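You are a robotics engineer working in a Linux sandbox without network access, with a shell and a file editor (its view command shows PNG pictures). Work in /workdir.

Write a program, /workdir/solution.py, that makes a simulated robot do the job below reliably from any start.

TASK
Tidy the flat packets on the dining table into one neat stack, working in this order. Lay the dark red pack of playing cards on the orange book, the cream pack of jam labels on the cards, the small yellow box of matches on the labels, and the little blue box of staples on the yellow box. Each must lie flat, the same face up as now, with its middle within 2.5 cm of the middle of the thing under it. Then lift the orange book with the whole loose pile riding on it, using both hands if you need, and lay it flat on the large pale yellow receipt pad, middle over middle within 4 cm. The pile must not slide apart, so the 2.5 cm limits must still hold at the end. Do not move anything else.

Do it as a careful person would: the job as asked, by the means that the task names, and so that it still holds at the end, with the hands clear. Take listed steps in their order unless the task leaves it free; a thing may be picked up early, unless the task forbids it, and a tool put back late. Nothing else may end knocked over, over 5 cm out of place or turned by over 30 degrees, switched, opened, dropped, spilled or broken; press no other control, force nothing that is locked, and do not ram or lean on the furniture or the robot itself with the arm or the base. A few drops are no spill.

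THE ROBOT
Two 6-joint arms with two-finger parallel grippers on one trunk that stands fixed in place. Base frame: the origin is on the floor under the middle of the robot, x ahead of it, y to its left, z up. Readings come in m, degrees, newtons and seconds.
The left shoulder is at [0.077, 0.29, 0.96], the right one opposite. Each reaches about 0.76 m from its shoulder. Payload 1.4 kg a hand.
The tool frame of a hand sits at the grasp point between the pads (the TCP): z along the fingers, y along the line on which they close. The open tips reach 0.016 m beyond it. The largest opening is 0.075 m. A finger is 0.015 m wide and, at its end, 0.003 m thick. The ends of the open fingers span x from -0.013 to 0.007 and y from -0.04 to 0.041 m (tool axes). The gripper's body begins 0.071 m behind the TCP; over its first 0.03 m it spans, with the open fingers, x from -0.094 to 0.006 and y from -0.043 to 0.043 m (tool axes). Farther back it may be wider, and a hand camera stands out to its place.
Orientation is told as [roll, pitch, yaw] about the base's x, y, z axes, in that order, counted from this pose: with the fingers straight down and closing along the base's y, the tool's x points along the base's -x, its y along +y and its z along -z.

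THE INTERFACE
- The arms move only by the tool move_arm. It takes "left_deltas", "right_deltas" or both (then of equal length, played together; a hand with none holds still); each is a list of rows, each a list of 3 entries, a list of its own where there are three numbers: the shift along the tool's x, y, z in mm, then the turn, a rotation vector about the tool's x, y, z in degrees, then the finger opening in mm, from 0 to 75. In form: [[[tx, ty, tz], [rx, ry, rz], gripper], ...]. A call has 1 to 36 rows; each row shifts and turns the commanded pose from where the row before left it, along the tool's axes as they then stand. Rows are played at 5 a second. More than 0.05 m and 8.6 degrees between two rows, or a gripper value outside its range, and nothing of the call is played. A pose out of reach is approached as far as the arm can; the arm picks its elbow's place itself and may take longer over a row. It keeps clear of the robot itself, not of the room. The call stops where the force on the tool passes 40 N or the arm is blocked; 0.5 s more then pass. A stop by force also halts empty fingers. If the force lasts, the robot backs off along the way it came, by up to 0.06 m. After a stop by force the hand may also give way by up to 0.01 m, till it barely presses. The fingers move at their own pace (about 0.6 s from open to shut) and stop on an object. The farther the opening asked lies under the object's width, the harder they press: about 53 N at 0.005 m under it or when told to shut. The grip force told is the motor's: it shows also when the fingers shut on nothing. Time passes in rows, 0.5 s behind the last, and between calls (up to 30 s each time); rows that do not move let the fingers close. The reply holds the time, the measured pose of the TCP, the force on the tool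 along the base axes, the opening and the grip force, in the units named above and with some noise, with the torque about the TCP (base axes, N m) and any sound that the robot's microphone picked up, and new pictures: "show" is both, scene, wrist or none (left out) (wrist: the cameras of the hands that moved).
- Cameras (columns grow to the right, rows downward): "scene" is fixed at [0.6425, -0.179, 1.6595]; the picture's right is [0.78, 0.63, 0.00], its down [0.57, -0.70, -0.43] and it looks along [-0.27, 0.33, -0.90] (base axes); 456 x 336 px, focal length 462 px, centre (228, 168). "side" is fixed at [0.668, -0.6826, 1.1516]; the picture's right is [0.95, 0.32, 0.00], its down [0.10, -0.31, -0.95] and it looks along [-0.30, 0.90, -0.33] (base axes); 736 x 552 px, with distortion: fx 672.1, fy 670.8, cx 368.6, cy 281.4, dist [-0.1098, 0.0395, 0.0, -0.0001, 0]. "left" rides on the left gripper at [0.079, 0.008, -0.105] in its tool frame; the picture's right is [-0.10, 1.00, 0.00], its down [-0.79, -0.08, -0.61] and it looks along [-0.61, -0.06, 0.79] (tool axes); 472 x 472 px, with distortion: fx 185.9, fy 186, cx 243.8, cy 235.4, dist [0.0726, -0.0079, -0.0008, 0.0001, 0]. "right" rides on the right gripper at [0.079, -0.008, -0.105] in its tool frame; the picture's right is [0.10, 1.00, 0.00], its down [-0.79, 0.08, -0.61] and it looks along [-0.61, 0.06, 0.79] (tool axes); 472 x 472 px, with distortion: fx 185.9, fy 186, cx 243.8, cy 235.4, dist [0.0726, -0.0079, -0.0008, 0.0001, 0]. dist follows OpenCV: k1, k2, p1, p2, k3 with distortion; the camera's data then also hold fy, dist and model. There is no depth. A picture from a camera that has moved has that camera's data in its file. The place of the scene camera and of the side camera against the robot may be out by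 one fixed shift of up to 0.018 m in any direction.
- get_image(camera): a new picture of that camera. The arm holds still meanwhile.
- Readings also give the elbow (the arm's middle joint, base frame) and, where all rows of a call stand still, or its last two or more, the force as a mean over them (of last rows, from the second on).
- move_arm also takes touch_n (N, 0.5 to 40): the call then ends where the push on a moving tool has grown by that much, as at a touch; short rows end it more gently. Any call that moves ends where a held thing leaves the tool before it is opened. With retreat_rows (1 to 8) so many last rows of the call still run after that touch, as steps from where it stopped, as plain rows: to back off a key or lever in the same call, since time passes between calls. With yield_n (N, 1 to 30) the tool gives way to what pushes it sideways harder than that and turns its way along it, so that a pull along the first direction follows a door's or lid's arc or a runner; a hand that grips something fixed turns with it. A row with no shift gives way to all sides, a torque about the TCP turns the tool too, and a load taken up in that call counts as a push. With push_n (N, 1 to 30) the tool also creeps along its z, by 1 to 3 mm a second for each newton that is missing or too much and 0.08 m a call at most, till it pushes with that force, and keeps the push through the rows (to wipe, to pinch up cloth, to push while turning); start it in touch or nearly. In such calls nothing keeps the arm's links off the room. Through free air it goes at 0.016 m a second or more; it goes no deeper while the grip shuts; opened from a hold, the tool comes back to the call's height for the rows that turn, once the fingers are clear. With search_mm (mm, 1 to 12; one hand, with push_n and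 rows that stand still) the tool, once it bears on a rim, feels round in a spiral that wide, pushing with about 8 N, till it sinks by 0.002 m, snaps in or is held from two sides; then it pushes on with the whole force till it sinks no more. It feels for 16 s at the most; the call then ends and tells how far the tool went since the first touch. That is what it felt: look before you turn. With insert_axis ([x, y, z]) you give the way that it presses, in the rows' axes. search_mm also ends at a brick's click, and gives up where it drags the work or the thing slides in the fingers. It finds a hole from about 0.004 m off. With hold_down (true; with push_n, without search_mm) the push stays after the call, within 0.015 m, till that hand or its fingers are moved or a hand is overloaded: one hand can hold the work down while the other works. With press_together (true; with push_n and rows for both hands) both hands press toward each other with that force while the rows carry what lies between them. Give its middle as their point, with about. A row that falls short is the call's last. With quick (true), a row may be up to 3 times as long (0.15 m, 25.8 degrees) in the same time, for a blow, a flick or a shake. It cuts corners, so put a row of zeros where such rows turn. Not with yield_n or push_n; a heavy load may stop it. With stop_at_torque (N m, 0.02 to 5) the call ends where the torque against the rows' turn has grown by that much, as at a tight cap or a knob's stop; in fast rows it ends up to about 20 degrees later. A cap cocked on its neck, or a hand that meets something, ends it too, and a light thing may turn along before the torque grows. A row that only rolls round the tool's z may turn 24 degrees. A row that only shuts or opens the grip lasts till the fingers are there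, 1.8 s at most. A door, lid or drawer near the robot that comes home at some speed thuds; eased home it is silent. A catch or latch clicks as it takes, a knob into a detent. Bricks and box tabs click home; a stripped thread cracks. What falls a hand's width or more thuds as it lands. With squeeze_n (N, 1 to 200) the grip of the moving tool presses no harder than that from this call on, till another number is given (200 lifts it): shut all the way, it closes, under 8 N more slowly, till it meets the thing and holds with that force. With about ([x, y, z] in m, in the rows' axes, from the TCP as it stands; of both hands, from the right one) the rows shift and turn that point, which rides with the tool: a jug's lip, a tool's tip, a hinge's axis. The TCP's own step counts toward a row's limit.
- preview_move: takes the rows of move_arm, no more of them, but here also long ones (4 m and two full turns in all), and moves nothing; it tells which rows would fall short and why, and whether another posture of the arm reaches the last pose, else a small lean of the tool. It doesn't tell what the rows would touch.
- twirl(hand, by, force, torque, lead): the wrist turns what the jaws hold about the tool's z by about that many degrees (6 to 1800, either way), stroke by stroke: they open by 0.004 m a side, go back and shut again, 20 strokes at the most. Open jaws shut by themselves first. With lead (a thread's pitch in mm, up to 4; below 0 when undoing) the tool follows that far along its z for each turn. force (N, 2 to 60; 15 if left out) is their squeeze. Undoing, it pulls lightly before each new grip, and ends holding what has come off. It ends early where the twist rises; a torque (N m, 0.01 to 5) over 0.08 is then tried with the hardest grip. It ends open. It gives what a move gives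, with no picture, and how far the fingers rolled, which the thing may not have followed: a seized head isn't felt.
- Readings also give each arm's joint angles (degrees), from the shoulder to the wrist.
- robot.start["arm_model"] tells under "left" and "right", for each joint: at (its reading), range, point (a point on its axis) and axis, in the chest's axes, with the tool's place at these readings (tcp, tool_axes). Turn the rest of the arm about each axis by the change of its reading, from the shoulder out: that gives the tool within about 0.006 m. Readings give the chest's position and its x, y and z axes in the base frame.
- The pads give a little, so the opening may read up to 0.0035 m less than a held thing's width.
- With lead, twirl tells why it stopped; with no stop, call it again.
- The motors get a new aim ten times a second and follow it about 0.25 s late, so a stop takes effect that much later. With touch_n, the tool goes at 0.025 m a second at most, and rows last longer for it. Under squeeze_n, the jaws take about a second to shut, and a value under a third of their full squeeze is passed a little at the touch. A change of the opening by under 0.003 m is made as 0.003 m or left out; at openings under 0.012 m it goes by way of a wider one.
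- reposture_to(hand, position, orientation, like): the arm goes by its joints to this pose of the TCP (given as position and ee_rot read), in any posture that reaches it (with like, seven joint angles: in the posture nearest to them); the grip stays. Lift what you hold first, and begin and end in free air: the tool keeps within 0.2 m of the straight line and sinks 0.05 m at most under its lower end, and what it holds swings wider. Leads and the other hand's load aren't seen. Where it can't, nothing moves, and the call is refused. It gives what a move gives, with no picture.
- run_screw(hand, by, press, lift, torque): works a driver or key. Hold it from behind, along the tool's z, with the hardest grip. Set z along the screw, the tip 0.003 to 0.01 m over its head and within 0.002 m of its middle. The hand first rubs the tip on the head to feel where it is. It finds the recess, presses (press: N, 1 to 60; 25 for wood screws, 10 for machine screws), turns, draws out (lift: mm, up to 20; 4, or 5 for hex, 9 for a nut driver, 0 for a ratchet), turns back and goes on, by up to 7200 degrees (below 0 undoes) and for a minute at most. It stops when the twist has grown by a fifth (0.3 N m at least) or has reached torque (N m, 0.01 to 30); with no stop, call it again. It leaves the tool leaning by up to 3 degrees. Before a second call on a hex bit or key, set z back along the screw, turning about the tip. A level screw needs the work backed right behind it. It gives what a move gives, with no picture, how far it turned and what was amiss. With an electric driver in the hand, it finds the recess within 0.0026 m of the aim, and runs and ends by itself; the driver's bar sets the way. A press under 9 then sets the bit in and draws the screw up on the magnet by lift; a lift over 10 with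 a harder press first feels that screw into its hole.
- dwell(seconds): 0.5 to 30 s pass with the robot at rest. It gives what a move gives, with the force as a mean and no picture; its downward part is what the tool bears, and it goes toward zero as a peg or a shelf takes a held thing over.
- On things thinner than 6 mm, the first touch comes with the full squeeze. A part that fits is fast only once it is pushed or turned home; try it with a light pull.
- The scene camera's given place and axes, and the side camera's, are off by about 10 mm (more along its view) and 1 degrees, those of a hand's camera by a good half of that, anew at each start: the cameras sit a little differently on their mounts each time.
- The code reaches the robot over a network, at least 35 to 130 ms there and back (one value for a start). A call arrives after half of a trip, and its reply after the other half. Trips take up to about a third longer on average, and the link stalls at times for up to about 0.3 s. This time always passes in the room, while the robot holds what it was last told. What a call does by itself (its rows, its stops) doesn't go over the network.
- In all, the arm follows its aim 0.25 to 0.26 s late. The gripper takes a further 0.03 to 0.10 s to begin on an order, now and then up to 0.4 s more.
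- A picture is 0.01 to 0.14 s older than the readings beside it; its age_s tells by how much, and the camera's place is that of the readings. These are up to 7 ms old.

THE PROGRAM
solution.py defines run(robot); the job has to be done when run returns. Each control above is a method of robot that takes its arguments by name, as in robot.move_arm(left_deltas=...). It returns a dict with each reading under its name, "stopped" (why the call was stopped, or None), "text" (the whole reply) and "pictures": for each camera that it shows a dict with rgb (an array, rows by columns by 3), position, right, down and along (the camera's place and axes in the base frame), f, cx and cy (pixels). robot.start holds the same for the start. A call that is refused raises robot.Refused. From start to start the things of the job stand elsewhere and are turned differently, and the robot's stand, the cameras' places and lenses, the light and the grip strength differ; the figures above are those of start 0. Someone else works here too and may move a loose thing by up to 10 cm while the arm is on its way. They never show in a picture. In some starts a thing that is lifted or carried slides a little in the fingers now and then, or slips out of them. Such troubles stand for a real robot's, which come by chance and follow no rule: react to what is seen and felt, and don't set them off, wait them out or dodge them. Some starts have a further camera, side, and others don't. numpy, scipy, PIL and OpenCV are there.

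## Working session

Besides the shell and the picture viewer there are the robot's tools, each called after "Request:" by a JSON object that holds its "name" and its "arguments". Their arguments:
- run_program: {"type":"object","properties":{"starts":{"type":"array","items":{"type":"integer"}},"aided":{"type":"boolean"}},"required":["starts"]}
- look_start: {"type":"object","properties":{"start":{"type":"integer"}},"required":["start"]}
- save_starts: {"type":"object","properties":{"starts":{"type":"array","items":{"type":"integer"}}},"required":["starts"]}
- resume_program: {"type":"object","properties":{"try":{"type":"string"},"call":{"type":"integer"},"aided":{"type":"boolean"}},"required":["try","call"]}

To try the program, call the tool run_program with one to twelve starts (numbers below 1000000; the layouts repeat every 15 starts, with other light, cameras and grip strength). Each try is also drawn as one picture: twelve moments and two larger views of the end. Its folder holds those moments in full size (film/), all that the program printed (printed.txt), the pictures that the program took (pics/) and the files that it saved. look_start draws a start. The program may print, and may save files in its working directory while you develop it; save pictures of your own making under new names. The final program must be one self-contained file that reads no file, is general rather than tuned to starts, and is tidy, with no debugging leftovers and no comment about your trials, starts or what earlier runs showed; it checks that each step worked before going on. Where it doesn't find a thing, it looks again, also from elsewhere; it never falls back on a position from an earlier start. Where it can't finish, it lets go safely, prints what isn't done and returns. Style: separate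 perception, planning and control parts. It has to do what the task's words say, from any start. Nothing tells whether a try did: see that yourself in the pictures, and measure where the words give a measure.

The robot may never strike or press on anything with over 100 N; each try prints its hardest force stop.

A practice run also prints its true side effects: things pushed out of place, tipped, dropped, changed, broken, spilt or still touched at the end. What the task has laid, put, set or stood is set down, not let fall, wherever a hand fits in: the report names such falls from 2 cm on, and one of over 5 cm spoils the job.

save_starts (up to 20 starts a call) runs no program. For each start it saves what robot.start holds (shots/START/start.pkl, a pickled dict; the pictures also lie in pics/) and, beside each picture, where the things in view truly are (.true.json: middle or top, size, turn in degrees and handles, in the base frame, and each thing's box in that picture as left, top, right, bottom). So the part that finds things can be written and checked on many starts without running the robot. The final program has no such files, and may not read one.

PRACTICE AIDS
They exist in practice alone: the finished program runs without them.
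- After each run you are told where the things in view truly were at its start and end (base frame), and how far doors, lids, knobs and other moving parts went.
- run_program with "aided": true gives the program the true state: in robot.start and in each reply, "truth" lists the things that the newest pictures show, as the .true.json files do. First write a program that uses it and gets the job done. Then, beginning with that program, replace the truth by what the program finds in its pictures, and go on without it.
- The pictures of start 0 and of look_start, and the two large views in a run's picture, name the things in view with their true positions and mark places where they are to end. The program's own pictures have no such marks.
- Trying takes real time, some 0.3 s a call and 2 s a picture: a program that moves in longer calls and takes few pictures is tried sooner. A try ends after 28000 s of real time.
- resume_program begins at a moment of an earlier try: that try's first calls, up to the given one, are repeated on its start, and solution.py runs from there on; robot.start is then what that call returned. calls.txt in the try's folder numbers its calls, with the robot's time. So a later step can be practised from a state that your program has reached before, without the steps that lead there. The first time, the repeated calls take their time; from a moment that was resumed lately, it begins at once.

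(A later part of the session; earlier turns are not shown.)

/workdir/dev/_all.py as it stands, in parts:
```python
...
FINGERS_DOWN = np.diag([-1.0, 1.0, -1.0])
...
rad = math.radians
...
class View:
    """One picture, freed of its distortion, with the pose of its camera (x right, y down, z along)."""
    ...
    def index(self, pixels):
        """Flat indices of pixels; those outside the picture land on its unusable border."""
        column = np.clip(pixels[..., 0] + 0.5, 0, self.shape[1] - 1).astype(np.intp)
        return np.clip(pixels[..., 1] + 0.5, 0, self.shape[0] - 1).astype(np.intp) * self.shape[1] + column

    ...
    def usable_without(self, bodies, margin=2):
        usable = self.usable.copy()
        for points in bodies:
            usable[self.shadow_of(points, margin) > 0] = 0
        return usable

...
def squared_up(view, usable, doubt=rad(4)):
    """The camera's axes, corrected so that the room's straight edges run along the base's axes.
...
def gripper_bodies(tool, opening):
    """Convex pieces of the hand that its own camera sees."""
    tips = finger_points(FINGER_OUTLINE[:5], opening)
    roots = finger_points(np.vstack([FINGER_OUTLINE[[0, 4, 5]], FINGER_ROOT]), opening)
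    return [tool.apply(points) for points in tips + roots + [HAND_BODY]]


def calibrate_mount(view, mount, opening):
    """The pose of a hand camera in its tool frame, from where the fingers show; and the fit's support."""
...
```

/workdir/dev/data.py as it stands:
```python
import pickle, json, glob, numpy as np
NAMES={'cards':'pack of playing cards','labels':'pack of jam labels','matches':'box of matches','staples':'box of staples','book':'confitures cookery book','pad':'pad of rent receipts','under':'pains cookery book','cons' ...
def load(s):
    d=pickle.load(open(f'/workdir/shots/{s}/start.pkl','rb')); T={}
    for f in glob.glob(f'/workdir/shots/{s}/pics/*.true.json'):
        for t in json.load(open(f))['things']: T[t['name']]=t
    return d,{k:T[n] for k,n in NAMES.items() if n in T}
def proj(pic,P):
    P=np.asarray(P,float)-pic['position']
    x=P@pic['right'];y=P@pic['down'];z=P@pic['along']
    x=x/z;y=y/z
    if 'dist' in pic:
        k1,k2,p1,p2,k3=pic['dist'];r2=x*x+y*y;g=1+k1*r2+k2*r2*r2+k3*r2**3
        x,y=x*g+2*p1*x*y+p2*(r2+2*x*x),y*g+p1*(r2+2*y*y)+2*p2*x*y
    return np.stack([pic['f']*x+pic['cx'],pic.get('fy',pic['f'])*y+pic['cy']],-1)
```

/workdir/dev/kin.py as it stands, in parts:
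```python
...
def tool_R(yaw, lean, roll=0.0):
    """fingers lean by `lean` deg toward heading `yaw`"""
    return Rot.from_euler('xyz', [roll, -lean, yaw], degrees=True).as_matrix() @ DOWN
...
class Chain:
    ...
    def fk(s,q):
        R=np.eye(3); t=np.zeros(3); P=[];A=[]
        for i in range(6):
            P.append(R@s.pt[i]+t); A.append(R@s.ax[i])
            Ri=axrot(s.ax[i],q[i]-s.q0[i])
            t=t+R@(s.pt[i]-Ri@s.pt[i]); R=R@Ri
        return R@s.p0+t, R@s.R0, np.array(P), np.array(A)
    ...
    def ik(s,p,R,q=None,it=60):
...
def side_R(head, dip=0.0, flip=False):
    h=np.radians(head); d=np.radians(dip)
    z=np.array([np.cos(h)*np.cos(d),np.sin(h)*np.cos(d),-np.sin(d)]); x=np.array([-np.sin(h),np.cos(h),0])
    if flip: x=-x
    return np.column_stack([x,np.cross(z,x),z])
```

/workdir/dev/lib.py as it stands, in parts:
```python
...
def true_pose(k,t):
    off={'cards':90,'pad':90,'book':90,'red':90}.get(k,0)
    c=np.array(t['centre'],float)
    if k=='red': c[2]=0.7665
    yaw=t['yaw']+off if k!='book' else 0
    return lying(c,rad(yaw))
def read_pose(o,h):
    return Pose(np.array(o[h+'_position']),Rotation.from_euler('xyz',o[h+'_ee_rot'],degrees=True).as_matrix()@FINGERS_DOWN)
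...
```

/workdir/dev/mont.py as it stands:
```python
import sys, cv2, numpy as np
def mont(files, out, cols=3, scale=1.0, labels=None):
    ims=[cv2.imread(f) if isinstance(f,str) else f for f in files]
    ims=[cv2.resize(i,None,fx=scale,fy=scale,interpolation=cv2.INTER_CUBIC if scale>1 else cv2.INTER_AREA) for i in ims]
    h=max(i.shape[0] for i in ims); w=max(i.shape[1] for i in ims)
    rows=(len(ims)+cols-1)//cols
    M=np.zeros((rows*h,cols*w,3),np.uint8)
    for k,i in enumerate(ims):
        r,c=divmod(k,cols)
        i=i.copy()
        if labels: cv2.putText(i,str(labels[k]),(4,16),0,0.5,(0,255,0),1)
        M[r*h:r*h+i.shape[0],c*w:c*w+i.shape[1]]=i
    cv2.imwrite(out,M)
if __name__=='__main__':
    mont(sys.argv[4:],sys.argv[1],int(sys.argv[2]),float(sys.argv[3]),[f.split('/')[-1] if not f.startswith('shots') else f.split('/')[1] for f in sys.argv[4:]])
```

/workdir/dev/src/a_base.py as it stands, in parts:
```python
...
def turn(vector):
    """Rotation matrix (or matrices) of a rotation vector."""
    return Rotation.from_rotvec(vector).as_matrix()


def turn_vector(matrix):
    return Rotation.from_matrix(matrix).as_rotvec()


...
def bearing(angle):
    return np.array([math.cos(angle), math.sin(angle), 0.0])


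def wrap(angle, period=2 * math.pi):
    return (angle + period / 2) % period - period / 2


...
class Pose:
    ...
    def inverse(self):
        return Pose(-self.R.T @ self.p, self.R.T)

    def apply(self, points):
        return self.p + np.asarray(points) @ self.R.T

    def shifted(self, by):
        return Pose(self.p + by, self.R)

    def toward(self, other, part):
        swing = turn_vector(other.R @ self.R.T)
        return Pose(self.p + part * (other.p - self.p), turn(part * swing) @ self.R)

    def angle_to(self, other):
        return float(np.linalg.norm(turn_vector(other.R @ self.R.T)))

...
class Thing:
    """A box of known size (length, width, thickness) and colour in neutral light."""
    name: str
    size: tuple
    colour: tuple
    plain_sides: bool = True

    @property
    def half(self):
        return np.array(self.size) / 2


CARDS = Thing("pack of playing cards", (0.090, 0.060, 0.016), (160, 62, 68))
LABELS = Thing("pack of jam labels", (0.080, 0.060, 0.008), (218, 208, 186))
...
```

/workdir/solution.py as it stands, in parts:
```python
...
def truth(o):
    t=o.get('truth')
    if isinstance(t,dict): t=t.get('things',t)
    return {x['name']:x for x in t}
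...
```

```bash
cd /workdir/dev; python3 -c "
from lib import *
import kin
d,T=load(0)
m=d['arm_model']['right']
for k,v in m.items(): print(k,v)
print(d.keys())
c=kin.Chain(d,'right'); p,R,P,A=c.fk(c.q0); print((P-p)@R); print(A@R)
for k,t in T.items(): print(k,t)
import json,glob
for t in json.load(open(glob.glob('../shots/0/pics/*scene.true.json')[0]))['things']: print(t['name'],t.get('centre'),t.get('size'),t.get('foot_top_z'))
for s in range(15):
    d,T=load(s); print(s,'by',T['book']['centre'][1],' '.join(f\"{k[:3]}({T[k]['centre'][0]:.3f},{T[k]['centre'][1]:.3f},{math.degrees(wrap(true_pose(k,T[k]).yaw,math.pi)):.0f})\" for k in('cards','labels','matches','staples')), np.round(d['left_position'],2), np.round(d['right_position'],2))
"
```

```text
at [29.3, 12.47, 0.0, 93.61, 73.64, 89.7, 29.24]
range [[-148.0, 173.0], [-88.0, 118.0], [0.0, 0.0], [2.0, 175.0], [-88.0, 88.0], [2.0, 178.0], [-118.0, 118.0]]
point [[0.06, -0.3, -0.0409], [0.0774, -0.2902, 0.0], [0.0774, -0.2902, 0.0], [0.1271, -0.2623, 0.2578], [0.3469, -0.1389, 0.2476], [0.3817, -0.1194, 0.1738], [0.3473, -0.1385, 0.1383]]
axis [[0.0, 0.0, 1.0], [-0.4894, 0.872, 0.0], [0.0, 0.0, 0.0], [-0.4894, 0.872, 0.0], [-0.4894, 0.872, 0.0], [-0.872, -0.4894, -0.0048], [0.0017, 0.0069, -1.0]]
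slides [False, False, False, False, False, False, False]
tcp [0.3035, -0.1377, 0.0072]
tool_axes [[-1.0, -0.0012, -0.0017], [-0.0012, 1.0, 0.0069], [0.0017, 0.0069, -1.0]]
dict_keys(['stopped', 'text', 'time_s', 'left_position', 'left_ee_rot', 'left_ft_force', 'left_moment', 'left_opening', 'left_grip_force', 'left_joint angles', 'left_elbow', 'right_position', 'right_ee_rot', 'right_ft_force', 'right_moment', 'right_opening', 'right_grip_force', 'right_joint angles', 'right_elbow', 'chest position', 'chest axes', 'pictures', 'arm_model'])
[[ 0.244 -0.162  0.047]
 [ 0.226 -0.152  0.006]
 [ 0.176 -0.123 -0.252]
 [-0.044  0.    -0.24 ]
 [-0.079  0.019 -0.166]
 [-0.044  0.    -0.131]]
[[-0.002  0.007 -1.   ]
 [ 0.488  0.873  0.005]
 [ 0.488  0.873  0.005]
 [ 0.488  0.873  0.005]
 [ 0.873 -0.488 -0.   ]
 [-0.    -0.     1.   ]]
cards {'name': 'pack of playing cards', 'centre': [0.426, 0.174, 0.758], 'size': [0.06, 0.09, 0.016], 'yaw': 180.0, 'tilt': 0, 'foot_top_z': [0.75, 0.766], 'box': [250, 197, 299, 231]}
labels {'name': 'pack of jam labels', 'centre': [0.386, -0.152, 0.754], 'size': [0.08, 0.06, 0.008], 'yaw': -128.0, 'tilt': 0, 'foot_top_z': [0.75, 0.758], 'box': [80, 190, 133, 231]}
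matches {'name': 'box of matches', 'centre': [0.387, 0.074, 0.76], 'size': [0.07, 0.05, 0.02], 'yaw': -95.0, 'tilt': 0, 'foot_top_z': [0.75, 0.77], 'box': [198, 188, 239, 218]}
staples {'name': 'box of staples', 'centre': [0.406, -0.01, 0.757], 'size': [0.06, 0.035, 0.015], 'yaw': -61.0, 'tilt': 0, 'foot_top_z': [0.75, 0.765], 'box': [163, 200, 198, 229]}
book {'name': 'confitures cookery book', 'centre': [0.57, -0.04, 0.808], 'size': [0.036, 0.15, 0.2], 'yaw': 90.0, 'tilt': 90, 'foot_top_z': [0.79, 0.826], 'box': [128, 248, 226, 317]}
pad {'name': 'pad of rent receipts', 'centre': [0.64, 0.18, 0.829], 'size': [0.1, 0.19, 0.012], 'yaw': 180.0, 'tilt': 0, 'foot_top_z': [0.823, 0.835], 'box': [240, 291, 307, 320]}
under {'name': 'pains cookery book', 'centre': [0.57, -0.01, 0.77], 'size': [0.04, 0.15, 0.2], 'yaw': 90.0, 'tilt': 90, 'foot_top_z': [0.75, 0.79], 'box': [151, 235, 238, 302]}
cons {'name': 'conserves cookery book', 'centre': [0.64, 0.18, 0.803], 'size': [0.04, 0.15, 0.22], 'yaw': 92.0, 'tilt': 90, 'foot_top_z': [0.783, 0.823], 'box': [245, 260, 303, 295]}
red {'name': 'red display book', 'centre': [0.63, 0.198, 0.765], 'size': [0.233, 0.32, 0.031], 'yaw': -90.0, 'tilt': 0, 'foot_top_z': [0.75, 0.781], 'box': [232, 224, 352, 296]}
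pack of playing cards [0.426, 0.174, 0.758] [0.06, 0.09, 0.016] [0.75, 0.766]
confitures cookery book [0.57, -0.04, 0.808] [0.036, 0.15, 0.2] [0.79, 0.826]
pack of jam labels [0.386, -0.152, 0.754] [0.08, 0.06, 0.008] [0.75, 0.758]
box of matches [0.387, 0.074, 0.76] [0.07, 0.05, 0.02] [0.75, 0.77]
box of staples [0.406, -0.01, 0.757] [0.06, 0.035, 0.015] [0.75, 0.765]
pad of rent receipts [0.64, 0.18, 0.829] [0.1, 0.19, 0.012] [0.823, 0.835]
pains cookery book [0.57, -0.01, 0.77] [0.04, 0.15, 0.2] [0.75, 0.79]
conserves cookery book [0.64, 0.18, 0.803] [0.04, 0.15, 0.22] [0.783, 0.823]
red display book cover [0.63, 0.206, 0.782] None None
red display book [0.63, 0.198, 0.765] [0.233, 0.32, 0.031] [0.75, 0.781]
black lead [0.578, -0.328, 0.752] None None
0 by -0.04 car(0.426,0.174,90) lab(0.386,-0.152,52) mat(0.387,0.074,85) sta(0.406,-0.010,-61) [0.3  0.14 0.97] [ 0.3  -0.14  0.97]
1 by -0.09 car(0.360,0.282,90) lab(0.446,-0.195,10) mat(0.417,0.092,0) sta(0.399,-0.001,42) [0.3  0.16 1.01] [ 0.31 -0.13  1.  ]
2 by -0.04 car(0.379,0.371,90) lab(0.423,-0.199,51) mat(0.416,0.105,-8) sta(0.400,0.006,-36) [0.24 0.49 0.97] [ 0.31 -0.13  0.97]
3 by -0.09 car(0.377,0.278,90) lab(0.489,-0.244,27) mat(0.406,0.090,-87) sta(0.413,-0.019,-58) [0.26 0.46 1.02] [ 0.26 -0.08  1.  ]
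4 by -0.09 car(0.359,0.209,90) lab(0.429,-0.189,-7) mat(0.398,0.099,-87) sta(0.383,0.019,-11) [0.3  0.14 0.97] [ 0.25 -0.1   1.03]
5 by -0.04 car(0.414,0.261,-90) lab(0.392,-0.081,-90) mat(0.397,0.112,42) sta(0.382,0.018,51) [0.35 0.18 0.97] [ 0.32 -0.09  0.97]
6 by -0.09 car(0.353,0.319,90) lab(0.411,-0.170,67) mat(0.378,0.021,24) sta(0.403,-0.061,25) [0.31 0.13 0.97] [ 0.3  -0.14  1.  ]
7 by -0.04 car(0.356,0.352,90) lab(0.452,-0.176,0) mat(0.406,0.206,35) sta(0.351,0.007,-69) [0.3  0.15 0.97] [ 0.32 -0.09  0.97]
8 by -0.14 car(0.425,0.257,90) lab(0.389,-0.272,3) mat(0.393,0.012,-5) sta(0.384,-0.186,82) [0.28 0.44 1.02] [ 0.29 -0.16  1.01]
9 by -0.09 car(0.367,0.277,90) lab(0.419,-0.213,0) mat(0.409,0.084,-69) sta(0.422,-0.014,80) [0.29 0.17 1.  ] [ 0.31 -0.11  0.97]
10 by -0.09 car(0.422,0.309,90) lab(0.476,-0.243,8) mat(0.353,0.148,87) sta(0.417,-0.073,67) [0.35 0.19 0.97] [ 0.3  -0.15  0.97]
11 by -0.09 car(0.437,0.327,90) lab(0.487,-0.243,85) mat(0.365,0.141,-40) sta(0.401,-0.009,68) [0.26 0.47 1.02] [ 0.31 -0.11  0.97]
12 by -0.09 car(0.352,0.196,90) lab(0.445,-0.228,60) mat(0.358,-0.022,-87) sta(0.421,-0.038,-89) [0.31 0.11 0.97] [ 0.3  -0.15  0.97]
13 by -0.14 car(0.427,0.222,90) lab(0.425,-0.243,-9) mat(0.394,0.016,-28) sta(0.345,-0.206,-84) [0.26 0.06 0.97] [ 0.3  -0.15  0.97]
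14 by -0.14 car(0.415,0.237,90) lab(0.363,-0.293,-85) mat(0.407,0.028,-11) sta(0.367,-0.146,-81) [0.28 0.44 1.01] [ 0.33 -0.21  0.97]
```

```bash
cd /workdir; ls runs/003_start0 runs/003_start0/pics runs/002_start0/pics; python3 - <<'E'
import pickle,sys
sys.path.insert(0,'dev')
from mont import mont
rec=pickle.load(open('runs/003_start0/rec.pkl','rb'))
ims=[];lab=[]
for n,k,o in rec:
    for c,p in (o.get('pictures') or {}).items():
        if k.get('tag') in('w3','shut') : ims.append(p['rgb'][...,::-1].copy()); lab.append(k['tag']+c)
mont(ims,'dev/m.png',2,1.0,lab)
E
```

```text
runs/002_start0/pics:
000_left.json
000_left.png
000_right.json
000_right.png
000_scene.json
000_scene.png
000_side.json
000_side.png
004_right.json
004_right.png
004_scene.json
004_scene.png
031_right.json
031_right.png
032_right.json
032_right.png
033_right.json
033_right.png
035_side.json
035_side.png
036_right.json
036_right.png
037_right.json
037_right.png
038_side.json
038_side.png
039_right.json
039_right.png
041_right.json
041_right.png
058_side.json
058_side.png
059_right.json
059_right.png
065_left.json
065_left.png
065_scene.json
065_scene.png
066_side.json
066_side.png

runs/003_start0:
calls.txt
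film
film.png
pics
printed.txt
rec.pkl
solution.py

runs/003_start0/pics:
000_left.json
000_left.png
000_right.json
000_right.png
000_scene.json
000_scene.png
000_side.json
000_side.png
002_right.json
002_right.png
003_side.json
003_side.png
004_right.json
004_right.png
006_side.json
006_side.png
008_side.json
008_side.png
010_right.json
010_right.png
012_side.json
012_side.png
013_right.json
013_right.png
014_side.json
014_side.png
016_side.json
016_side.png
018_side.json
018_side.png
021_side.json
021_side.png
023_side.json
023_side.png
025_side.json
025_side.png
028_side.json
028_side.png
031_side.json
031_side.png
032_right.json
032_right.png
```

View /workdir/dev/m.png

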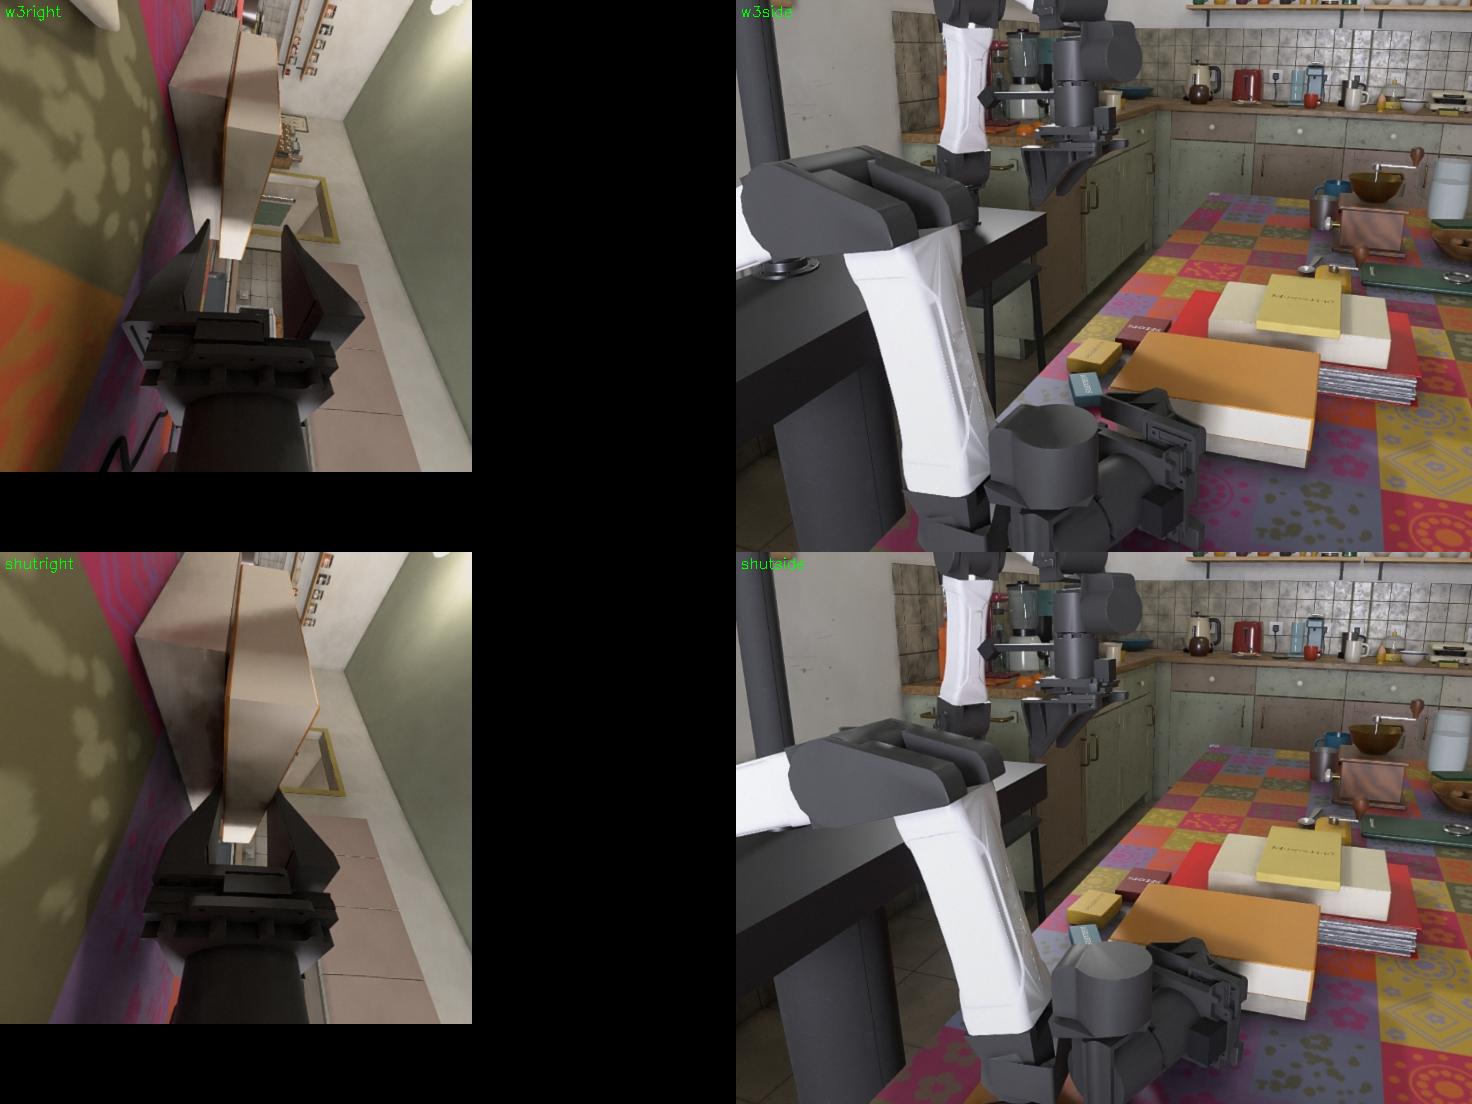

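```bash
cd /workdir/dev; python3 - <<'E'
import re
s=open('src/a_base.py').read()
s=s[:s.index('CARDS = Thing')]+'''CARDS = Thing("pack of playing cards", (0.090, 0.060, 0.016), (170, 72, 74))
LABELS = Thing("pack of jam labels", (0.080, 0.060, 0.008), (222, 214, 188))
MATCHES = Thing("box of matches", (0.070, 0.050, 0.020), (228, 196, 76))
STAPLES = Thing("box of staples", (0.060, 0.035, 0.015), (86, 136, 150))
BOOK = Thing("orange book", (0.200, 0.150, 0.036), (220, 150, 50), plain_sides=False)
PAD = Thing("receipt pad", (0.190, 0.100, 0.012), (220, 203, 110))
BINDER = Thing("red display book", (0.320, 0.233, 0.033), (226, 44, 42), plain_sides=False)
LAPTOP = Thing("laptop", (0.350, 0.234, 0.030), (48, 47, 47), plain_sides=False)
PACKETS = (CARDS, LABELS, MATCHES, STAPLES)


'''
open('src/a_base.py','w').write(s)
E
python3 -c "
from lib import *
for s in (0,1,8):
    d,T=load(s); print(T.get('laptop'))
import kin
d,T=load(0); c=kin.Chain(d,'right')
for by in(-0.04,-0.09,-0.14):
  for head in (35,45,55,65,75):
    out=[]
    for dip,up in((5,0),(0,0),(-9,0.05),(-9,0.12)):
        dd=np.array([np.cos(np.radians(head)),np.sin(np.radians(head)),0])
        g=np.array([0.57,by,0.81+up])-dd*(0.075-0.026)/dd[1]-dd*0.016
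        q,ok=c.ik(g,kin.side_R(head,dip),it=200)
        out.append(str(np.degrees(q).round().astype(int))+('' if ok else 'X'))
        if dip==0: W=c.fk(q)[2][3]; W5=g+kin.side_R(head)@[-0.044,0,-0.166]
    print(by,head,*out,'J4',W-[0,by,0],'W',W5-[0,by,0])
"
python3 -c "
from lib import *
import kin
d,T=load(0); c=kin.Chain(d,'right')
for lean in (25,30,35,40):
  for z in (0.85,0.89,0.93,0.96):
    out=[]
    for head in(0,20,45):
        q,ok=c.ik(np.array([0.57,-0.04,z]),kin.tool_R(head,lean),it=200); out.append(str(np.degrees(q).round().astype(int))+('' if ok else 'X'))
    print(lean,z,*out)
"
```

```text
None
None
None
-0.04 35 [ 13  62 133 -88  68  88]X [ 13  67 133 -88  68  90]X [ 13  63 139 -88  68  94]X [ 13  46 140 -88  68  94]X J4 [ 0.29  -0.209  0.814] W [ 0.376 -0.189  0.81 ]
-0.04 45 [  8  63 122 -88  53  86]X [  8  67 120 -88  53  90]X [  8  65 123 -88  54  97]X [  8  50 128 -88  54  97]X J4 [ 0.348 -0.22   0.811] W [ 0.423 -0.209  0.81 ]
-0.04 55 [  5  64 111 -78  40  84] [  5  69 109 -88  40  90]X [  5  68 110 -88  41 100]X [  5  54 115 -88  41 100]X J4 [ 0.393 -0.23   0.81 ] W [ 0.467 -0.223  0.81 ]
-0.04 65 [  4  67  99 -66  29  81] [  3  73  97 -79  28  90] [  4  73  96 -88  30 106]X [  4  59 102 -88  30 106]X J4 [ 0.436 -0.237  0.81 ] W [ 0.51  -0.233  0.81 ]
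-0.04 75 [  3  71  86 -51  18  75] [  3  77  83 -70  18  90] [  3  80  78 -88  20 116]X [  3  67  86 -88  20 116]X J4 [ 0.478 -0.24   0.81 ] W [ 0.552 -0.236  0.81 ]
-0.09 35 [  4  62 135 -88  59  87]X [  4  67 135 -88  59  90]X [  4  63 142 -88  59  95]X [  4  46 143 -88  59  95]X J4 [ 0.287 -0.196  0.815] W [ 0.376 -0.189  0.81 ]
-0.09 45 [  0  62 123 -88  45  85]X [  0  67 121 -88  45  90]X [  0  65 124 -88  46  99]X [  0  50 129 -88  46  99]X J4 [ 0.347 -0.209  0.811] W [ 0.423 -0.209  0.81 ]
-0.09 55 [ -2  64 112 -77  34  82] [ -2  69 109 -88  33  90]X [ -2  69 110 -88  34 103]X [ -2  54 116 -88  34 103]X J4 [ 0.393 -0.221  0.81 ] W [ 0.467 -0.223  0.81 ]
-0.09 65 [ -3  67 100 -63  23  78] [ -3  72  97 -79  22  90] [ -3  74  95 -88  24 111]X [ -3  60 102 -88  24 111]X J4 [ 0.436 -0.229  0.81 ] W [ 0.51  -0.233  0.81 ]
-0.09 75 [ -3  70  85 -43  13  68] [ -3  77  82 -70  12  90] [ -3  83  75 -88  15 118]X [ -3  70  83 -88  15 118]X J4 [ 0.478 -0.233  0.81 ] W [ 0.552 -0.236  0.81 ]
-0.14 35 [ -5  61 135 -88  50  86]X [ -5  67 134 -88  50  90]X [ -5  64 141 -88  50  97]X [ -5  47 142 -88  50  97]X J4 [ 0.289 -0.182  0.814] W [ 0.376 -0.189  0.81 ]
-0.14 45 [ -8  62 123 -86  38  84] [ -8  67 120 -88  37  90]X [ -7  66 123 -88  38 101]X [ -7  50 128 -88  38 101]X J4 [ 0.348 -0.199  0.811] W [ 0.423 -0.209  0.81 ]
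-0.14 55 [ -9  64 111 -73  27  80] [ -9  70 108 -87  26  90] [ -9  70 108 -88  28 107]X [ -9  56 114 -88  28 107]X J4 [ 0.394 -0.212  0.81 ] W [ 0.467 -0.223  0.81 ]
-0.14 65 [ -9  66  98 -57  17  73] [ -9  73  95 -78  16  90] [ -9  76  91 -88  18 118]X [ -9  63  98 -88  18 118]X J4 [ 0.437 -0.221  0.81 ] W [ 0.51  -0.233  0.81 ]
-0.14 75 [ -9  69  81 -21   8  51] [ -9  78  81 -68   6  90] [ -9  89  65 -88  10 118]X [ -9  75  75 -88  10 118]X J4 [ 0.479 -0.225  0.811] W [ 0.552 -0.236  0.81 ]
25 0.85 [ 28  70  25  62 102  26] [27 65 35 55 93  7] [ 26  67  32  57  82 -17]
25 0.89 [ 28  75   7  75 102  26]X [27 71 14 70 93  7]X [ 26  71  14  70  82 -17]X
25 0.93 [ 28  73   2  81 102  26]X [27 73  2 79 93  7]X [ 26  73   2  80  82 -17]X
25 0.96 [ 28  70   2  84 102  26]X [27 70  2 82 93  7]X [ 26  70   2  82  82 -17]X
30 0.85 [ 29  60  47  47 104  26] [28 57 53 41 94  7] [ 26  58  51  43  80 -17]
30 0.89 [ 29  60  36  57 104  26] [28 56 45 49 94  7] [ 26  58  42  52  80 -17]
30 0.93 [ 29  67  14  72 104  26]X [28 60 29 62 94  7] [ 26  63  21  67  80 -17]
30 0.96 [ 29  70   2  80 104  26]X [28 67  7 75 94  7]X [ 26  69   4  78  80 -17]X
35 0.85 [ 30  54  59  36 107  25] [28 51 65 29 94  6] [ 25  52  63  32  79 -17]
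35 0.89 [ 30  53  52  44 107  25] [28 49 59 37 94  6] [ 25  51  56  40  79 -17]
35 0.93 [ 30  54  41  54 107  25] [28 49 50 46 94  6] [ 25  51  47  49  79 -17]
35 0.96 [ 30  58  25  65 107  25] [28 51 40 54 94  6] [ 25  54  35  58  79 -17]
40 0.85 [ 31  50  69  26 109  25] [28 47 75 19 95  6] [ 24  48  73  21  77 -16]
40 0.89 [ 31  48  63  33 109  25] [28 44 70 26 95  6] [ 24  46  67  29  77 -16]
40 0.93 [ 31  47  55  42 109  25] [28 43 63 34 95  6] [ 24  45  60  37  77 -16]
40 0.96 [ 31  48  47  49 109  25] [28 43 56 41 95  6] [ 24  45  52  44  77 -16]
```

```bash
cd /workdir/dev; cat > src/c_arm.py <<'E'


# ======================================================================================
# Planning
# ======================================================================================

FULL_OPENING = 0.075
JOINT_STIFFNESS = np.array([75.0, 75.0, 80.0, 11.0, 11.0, 10.0])
WRIST_CENTRE = np.array([-0.0446, 0.0, -0.166])

# Balls (x, y, z, radius) in tool axes that fill a finger (y from its pad's face) and the rest of the hand.
FINGER_BALLS = np.array([[0.005, 0.0015, 0.014, 0.0015], [-0.007, 0.0015, 0.014, 0.0015],
                         [0.005, 0.002, 0.000, 0.002], [-0.017, 0.002, 0.000, 0.002],
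                         [0.005, 0.003, -0.015, 0.003], [-0.026, 0.003, -0.015, 0.003],
                         [0.003, 0.006, -0.032, 0.006], [-0.035, 0.003, -0.030, 0.003],
                         [-0.001, 0.010, -0.050, 0.010], [-0.004, 0.013, -0.065, 0.013],
                         [-0.060, 0.004, -0.050, 0.004], [-0.088, 0.004, -0.068, 0.004]])
HAND_BALLS = np.array([[x, y, -0.086, 0.015] for x in (-0.080, -0.044, -0.008) for y in (-0.033, 0.0, 0.033)]
                      + [[-0.0446, 0.0, -0.125, 0.033], [*WRIST_CENTRE, 0.038], [0.079, 0.0, -0.105, 0.022]])


def proper(matrix):
    return Rotation.from_matrix(matrix).as_matrix()


def finger_balls(opening):
    return np.vstack([(FINGER_BALLS + [0, opening / 2, 0, 0]) * [1, side, 1, 1] for side in (1, -1)])


class Chain:
    """Kinematics of one arm, for many postures at once."""

    def __init__(self, start, side):
        model = start["arm_model"][side]
        chest = Pose(np.array(start["chest position"]), proper(np.transpose(start["chest axes"])))
        limits = np.radians(model["range"])
        self.moving = limits[:, 1] > limits[:, 0]
        self.low, self.high = limits[self.moving].T
        self.rest = np.radians(model["at"])[self.moving]
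        self.points = chest.apply(model["point"])[self.moving]
        axes = np.array(model["axis"])[self.moving] @ chest.R.T
        self.axes = axes / np.linalg.norm(axes, axis=1, keepdims=True)
        self.tool = chest * Pose(np.array(model["tcp"]), proper(np.transpose(model["tool_axes"])))

    def forward(self, angles):
        """Tool positions and axes, and each joint's point and axis."""
        axes, origin = np.eye(3), np.zeros((len(angles), 3))
        points, directions = [], []
        for point, axis, angle in zip(self.points, self.axes, (angles - self.rest).T):
            points.append(origin + axes @ point)
            axes = axes @ turn(np.outer(angle, axis))
            directions.append(axes @ axis)
            origin = points[-1] - axes @ point
        return origin + axes @ self.tool.p, axes @ self.tool.R, np.stack(points, 1), np.stack(directions, 1)

    def pose(self, angles):
        position, axes, _, _ = self.forward(angles[None])
        return Pose(position[0], axes[0])

    def sag(self, angles, weight, centre):
        """How far each joint gives under a weight that hangs at `centre` (tool axes)."""
        position, axes, points, directions = self.forward(angles)
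        levers = (position + axes @ centre)[:, None] - points
        return -weight * np.cross(directions, levers)[..., 2] / JOINT_STIFFNESS

    def solve(self, positions, axes, seed=None, low=None, high=None, rounds=30):
        """Joint angles for tool poses; where a limit is in the way, the position goes before the axes.

        Returns the angles and by how much the positions and the axes are missed.
        """
        low, high = self.low if low is None else low, self.high if high is None else high
        angles = np.clip(np.broadcast_to(self.rest if seed is None else seed, (len(positions), 6)), low, high)
        for k in range(rounds + 1):
            position, now, points, directions = self.forward(angles)
            shift, swing = positions - position, turn_vector(axes @ now.swapaxes(1, 2))
            if k == rounds or max(abs(shift).max(), 0.1 * abs(swing).max()) < 2e-5:
                break
            scale = 0.2 if k < 0.6 * rounds else 0.03
            miss = np.hstack([shift, scale * swing])[..., None]
            slopes = np.dstack([np.cross(directions, position[:, None] - points), scale * directions])
            free = np.ones(angles.shape, bool)
            for _ in range(2):
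                used = slopes * free[..., None]
                step = np.linalg.solve(used @ used.swapaxes(1, 2) + (0.03 * scale) ** 2 * np.eye(6), used @ miss)[..., 0]
                free &= ~((angles <= low) & (step < 0) | (angles >= high) & (step > 0))
            step /= np.maximum(1, abs(step).max(1, keepdims=True) / 0.4)
            angles = np.clip(angles + step, low, high)
        return angles, np.linalg.norm(shift, axis=1), np.linalg.norm(swing, axis=1)

    def room(self, angles):
        """The least distance from a joint limit; a nearly straight elbow counts as one."""
        return np.minimum(angles - self.low - [0, 0, rad(15), 0, 0, 0], self.high - angles).min(1)

    def link_balls(self, angles):
        """Centres and radii of balls that fill the arm from the shoulder to the wrist."""
        points = self.forward(angles)[2]
        parts = np.linspace(0, 1, 5)[:, None]
        centres = np.hstack([points[:, a, None] * (1 - parts) + points[:, a + 1, None] * parts for a in (1, 2)])
        return centres, np.full(centres.shape[1], 0.040)
E
cat > t1.py <<'E'
from lib import *
import time
d,T=load(0); c=Chain(d,'right')
rng=np.random.default_rng(0)
N=2000
P=rng.uniform([0.34,-0.3,0.77],[0.58,0.35,0.93],(N,3)); yaw=rng.uniform(-100,100,N); lean=rng.choice([0,15,30,35],N)
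R=Rotation.from_euler('xyz',np.c_[0*yaw,-lean,yaw],degrees=True).as_matrix()@FINGERS_DOWN
for r in (15,20,30,60):
    t=time.time(); q,a,b=c.solve(P,R,rounds=r); print(r,time.time()-t,((a<1e-3)&(b<0.01)).mean(),((a<1e-3)&(b<0.01)&(c.room(q)>rad(4))).mean())
t=time.time(); q,a,b=c.solve(P[:1],R[:1]); print(time.time()-t,a,b)
import pickle
rec=pickle.load(open('../runs/003_start0/rec.pkl','rb'))
for n,k,o in rec:
    if 'right_position' in o and k.get('tag') in('w3','in','lift','dwell'):
        qm=np.radians(o['right_joint angles'])[c.moving]; m=read_pose(o,'right'); cp,cR=k['cmd']['right']
        q1=c.solve(m.p[None],m.R[None],qm)[0]; q2,a,b=c.solve(cp[None],cR[None],qm)
        print(k['tag'],np.degrees(q1-qm)[0],np.degrees(q1-q2)[0].round(1),a,b,np.degrees(c.sag(q1,9.5,np.array([0,0,0.071])))[0].round(1))
E
OMP_NUM_THREADS=1 python3 t1.py
```

```text
15 0.1274120807647705 0.485 0.465
20 0.16349220275878906 0.485 0.465
30 0.23554253578186035 0.485 0.465
60 0.4986603260040283 0.485 0.465
0.0021224021911621094 [0.] [0.]
w3 [ 0.024 -0.015  0.048  0.146  0.    -0.093] [ 0.1 -1.8  1.   0.5  0.1 -0.2] [0.] [0.] [-0.   3.3  1.4  5.2 -0.1 -2.4]
in [ 0.003 -0.008  0.036  0.122  0.076 -0.12 ] [-0.4 -1.3  0.2 -0.9 -0.7  0.6] [0.] [0.] [-0.   3.6  1.7  6.5 -0.4 -2.4]
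lift [ 0.052  0.049  0.029 -0.022  0.054  0.116] [-0.3  1.1 -1.2 -1.4 -0.5  3. ] [0.] [0.] [-0.   3.6  1.7  6.5 -0.3 -2.4]
lift [ 0.063  0.118 -0.111 -0.06   0.032  0.144] [-0.2  1.8 -0.5 -0.4  0.2  0.7] [0.] [0.] [-0.   3.6  1.7  6.7  0.2 -2.4]
lift [ 0.059  0.025 -0.012 -0.063  0.038  0.067] [-0.1  2.5 -0.1  0.8  0.6 -1.5] [0.] [0.] [-0.   3.6  1.7  6.7  0.7 -2.4]
lift [ 0.09  -0.029  0.004  0.221  0.031 -0.017] [-0.1  3.   0.5  2.2  1.1 -1.7] [0.] [0.] [-0.   3.6  1.7  6.8  1.1 -2.4]
lift [ 0.085 -0.02   0.013 -0.063  0.043  0.084] [-0.1  3.7  0.8  3.5  1.2 -1.6] [0.] [0.] [-0.   3.6  1.7  6.8  1.6 -2.4]
lift [ 0.047  0.057 -0.137  0.115 -0.011  0.053] [-0.   4.2  0.7  5.4  1.7 -1.6] [0.] [0.] [-0.   3.6  1.8  6.8  2.  -2.4]
```

```bash
cd /workdir/dev; cat > src/e_hand.py <<'E'


# ======================================================================================
# Control
# ======================================================================================

JOINT_SLACK = np.radians([0.30, 0.75, 0.75, 0.40, 0.15, 0.20])
FEEL_STEP = 0.0025


class Setback(Exception):
    """A step did not work out; the job may still go on from what is seen next."""


class Hand:
    """One arm with its gripper and camera.

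    Poses given and returned are true ones: the motors' readings corrected by `twist`, the error
    of orientation that the hand's camera last saw.
    """

    def __init__(self, robot, side):
        self.robot, self.side = robot, side
        self.chain = Chain(robot.start, side)
        self.reply = robot.start
        self.command, self.grip = self.reading, FULL_OPENING
        self.slack = np.zeros(6)
        self.twist = np.eye(3)
        view = View(robot.start["pictures"][side])
        self.given_mount = self.reading.inverse() * view.camera
        self.mount, self.mount_support = calibrate_mount(view, self.given_mount, self.opening)
        self.view = self.orient(view, ())

    @property
    def reading(self):
        axes = Rotation.from_euler("xyz", self.reply[self.side + "_ee_rot"], degrees=True).as_matrix()
        return Pose(np.array(self.reply[self.side + "_position"]), axes @ FINGERS_DOWN)

    @property
    def pose(self):
        reading = self.reading
        return Pose(reading.p, reading.R @ self.twist)

    @property
    def opening(self):
        return self.reply[self.side + "_opening"]

    @property
    def angles(self):
        return self.solved(self.reading, np.radians(self.reply[self.side + "_joint angles"])[self.chain.moving])

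    def solved(self, reading, seed):
        return self.chain.solve(reading.p[None], reading.R[None], seed)[0][0]

    def as_read(self, pose):
        return Pose(pose.p, pose.R @ self.twist.T)

    def orient(self, view, held):
        """Give a picture its camera's true pose, and learn the hand's twist from it."""
        view.camera = self.pose * self.mount
        usable = view.usable_without(gripper_bodies(self.pose, self.opening) + list(held), 6)
        axes, doubt = squared_up(view, usable)
        twist = self.reading.R.T @ axes @ self.mount.R.T
        if doubt < rad(0.5) and np.linalg.norm(turn_vector(twist)) < rad(10):
            self.twist = twist
        view.camera, view.bodies = self.pose * self.mount, gripper_bodies(self.pose, self.opening)
        return view

    def look(self, held=()):
        self.play([self.row(self.command, self.command)], show="wrist")
        self.view = self.orient(View(self.reply["pictures"][self.side]), held)
        return self.view

    def row(self, before, after):
        step = before.inverse() * after
        return [(1000 * step.p).tolist(), np.degrees(turn_vector(step.R)).tolist(), 1000 * self.grip]

    def play(self, rows, **options):
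        self.reply = self.robot.move_arm(**{self.side + "_deltas": rows}, **options)
        if self.reply["stopped"]:
            self.command, self.slack = self.reading, np.zeros(6)
            raise Setback(f"the {self.side} hand was {self.reply['stopped']}")

    def send(self, commands, step):
        """Lead the commanded pose through the given ones, at most `step` a row."""
        poses = [self.command]
        for goal in commands:
            start = poses[-1]
            count = max(1, math.ceil(max(np.linalg.norm(goal.p - start.p) / step, start.angle_to(goal) / rad(7))))
            poses += [start.toward(goal, (k + 1) / count) for k in range(count)]
        for first in range(0, len(poses) - 1, 36):
            part = poses[first:first + 37]
            self.play([self.row(a, b) for a, b in zip(part, part[1:])])
            self.command = part[-1]
        now = self.angles
        self.slack = np.clip(self.solved(self.command, now) - now, -JOINT_SLACK, JOINT_SLACK)

    def follow(self, path, step=0.025):
        self.send([self.as_read(pose) for pose in path], step)

    def nudge(self, goal, low=None):
        """One step from the measured pose to a near one, taking up the joints' slack on the way."""
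        now, slack, wanted = self.angles, self.slack, self.as_read(goal)
        aim = self.solved(self.command, now)
        lead = aim - now
        change = self.chain.solve(wanted.p[None], wanted.R[None], now, self.chain.low + rad(0.5) - lead,
                                  self.chain.high - rad(0.5) - lead)[0][0] - now
        share = np.minimum(1, abs(change) / (0.15 * JOINT_SLACK))
        order = change + 0.8 * share * (np.sign(change) * JOINT_SLACK - slack)
        self.send([self.chain.pose(np.clip(aim + order, self.chain.low, self.chain.high))], 0.008)
        self.slack = np.clip(slack + order - (self.angles - now), -JOINT_SLACK, JOINT_SLACK)

    def settle(self, goal, within=0.001, tries=5):
        for _ in range(tries):
            if np.linalg.norm(goal.p - self.pose.p) < within and goal.angle_to(self.pose) < rad(1.0):
                break
            self.nudge(goal)
        return float(np.linalg.norm(goal.p - self.pose.p))

    def feel(self, goal, way, early, late):
        """Creep along `way` toward `goal` until something stops the hand, at most `late` beyond it.

        Returns whether it was stopped. A stop more than `early` before the goal is a setback.
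        """
        stalls = []
        while (gone := (self.pose.p - goal.p) @ way) < late:
            before = self.command
            self.nudge(goal.shifted((gone + FEEL_STEP) * way))
            stalled = (self.pose.p - goal.p) @ way - gone < 0.35 * FEEL_STEP
            stalls = stalls + [before] if stalled else []
            if len(stalls) >= (2 if gone > -early else 4):
                slack = self.slack
                self.send([stalls[0]], 0.008)
                self.slack = slack
                if gone <= -early:
                    raise Setback(f"the {self.side} hand met something {-1000 * gone:.0f} mm early")
                return True
        return False

    def set_grip(self, opening, squeeze=None):
        self.grip = float(np.clip(opening, 0.0, FULL_OPENING))
        still = [self.row(self.command, self.command)]
        self.play(still, **({} if squeeze is None else {"squeeze_n": squeeze}))
        for _ in range(4):
            before = self.opening
            self.play(still)
            if abs(self.opening - before) < 0.0005:
                break
E
cat > wrap.py <<'E'


# ---- development recorder ----
import pickle as _pickle


class _Rec:
    def __init__(self, robot):
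        self._r, self.start, self.Refused = robot, robot.start, robot.Refused
        self.log = [("start", {}, robot.start)]
        self.truth = {}
        self.note(robot.start)

    def note(self, out):
        for t in out.get("truth") or []:
            self.truth[t["name"]] = t

    def __getattr__(self, name):
        def call(**k):
            out = getattr(self._r, name)(**k)
            self.log.append((name, dict(k, notes=_NOTES[:]), out))
            _NOTES.clear()
            self.note(out)
            return out
        return call


_NOTES = []
_run = run


def run(robot):
    global REC
    np.set_printoptions(precision=4, suppress=True, linewidth=200)
    REC = _Rec(robot)
    try:
        _run(REC)
    finally:
        REC.log.append(("end", dict(notes=_NOTES[:]), {}))
        _pickle.dump(REC.log, open("rec.pkl", "wb"))
E
cat > x3.py <<'E'


def side_axes(head, dip=0.0):
    z = bearing(head) * math.cos(dip) - UP * math.sin(dip)
    x = bearing(head + math.pi / 2)
    return np.column_stack([x, np.cross(z, x), z])


def run(robot):
    h = Hand(robot, "right")
    b = np.array(robot.truth["confitures cookery book"]["centre"])
    def rep(tag):
        now = h.angles
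        print(tag, h.pose.p, "twist", np.degrees(turn_vector(h.twist)).round(2), "lead", np.degrees(h.solved(h.command, now) - now).round(2), "q", np.degrees(now).round(0), h.reply["right_ft_force"], h.opening)
    head = rad(72)
    d = bearing(head)
    R = side_axes(head)
    edge = np.array([0.57, b[1] - 0.075, 0.826])
    h.follow([Pose(np.array([0.45, -0.2, 0.95]), Rotation.from_euler("xyz", [0, -40, 20], degrees=True).as_matrix() @ FINGERS_DOWN),
              Pose(edge + UP * 0.06, R)])
    h.set_grip(0.02)
    for over in (0.008, 0.02, 0.03, 0.04, 0.05, 0.06, 0.07, 0.08):
        goal = Pose(edge + d * (over - 0.016) + UP * 0.01, R)
        h.follow([goal.shifted(UP * 0.05), goal.shifted(UP * (0.012 + 0.35 * over))])
        h.look(); rep("look")
        print("settle", h.settle(goal.shifted(UP * (0.008 + 0.35 * over))))
        h.feel(goal, -UP, 0.06, 0.01)
        rep("touch")
        print("OVER", over, "thickness", round(h.pose.p[2] - h.opening / 2 - 0.826, 4), "dip", math.degrees(-h.pose.R[2, 2]))
        h.follow([h.pose.shifted(UP * 0.03)])
E
cat > build.sh <<'E'
#!/bin/bash
# build.sh [extra.py ...] : development build with the recorder
cd /workdir/dev
cat src/*.py "$@" wrap.py > ../solution.py
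python3 -c "import ast;ast.parse(open('../solution.py').read())"
E
chmod +x build.sh; ./build.sh x3.py
```

```text
(no output)
```

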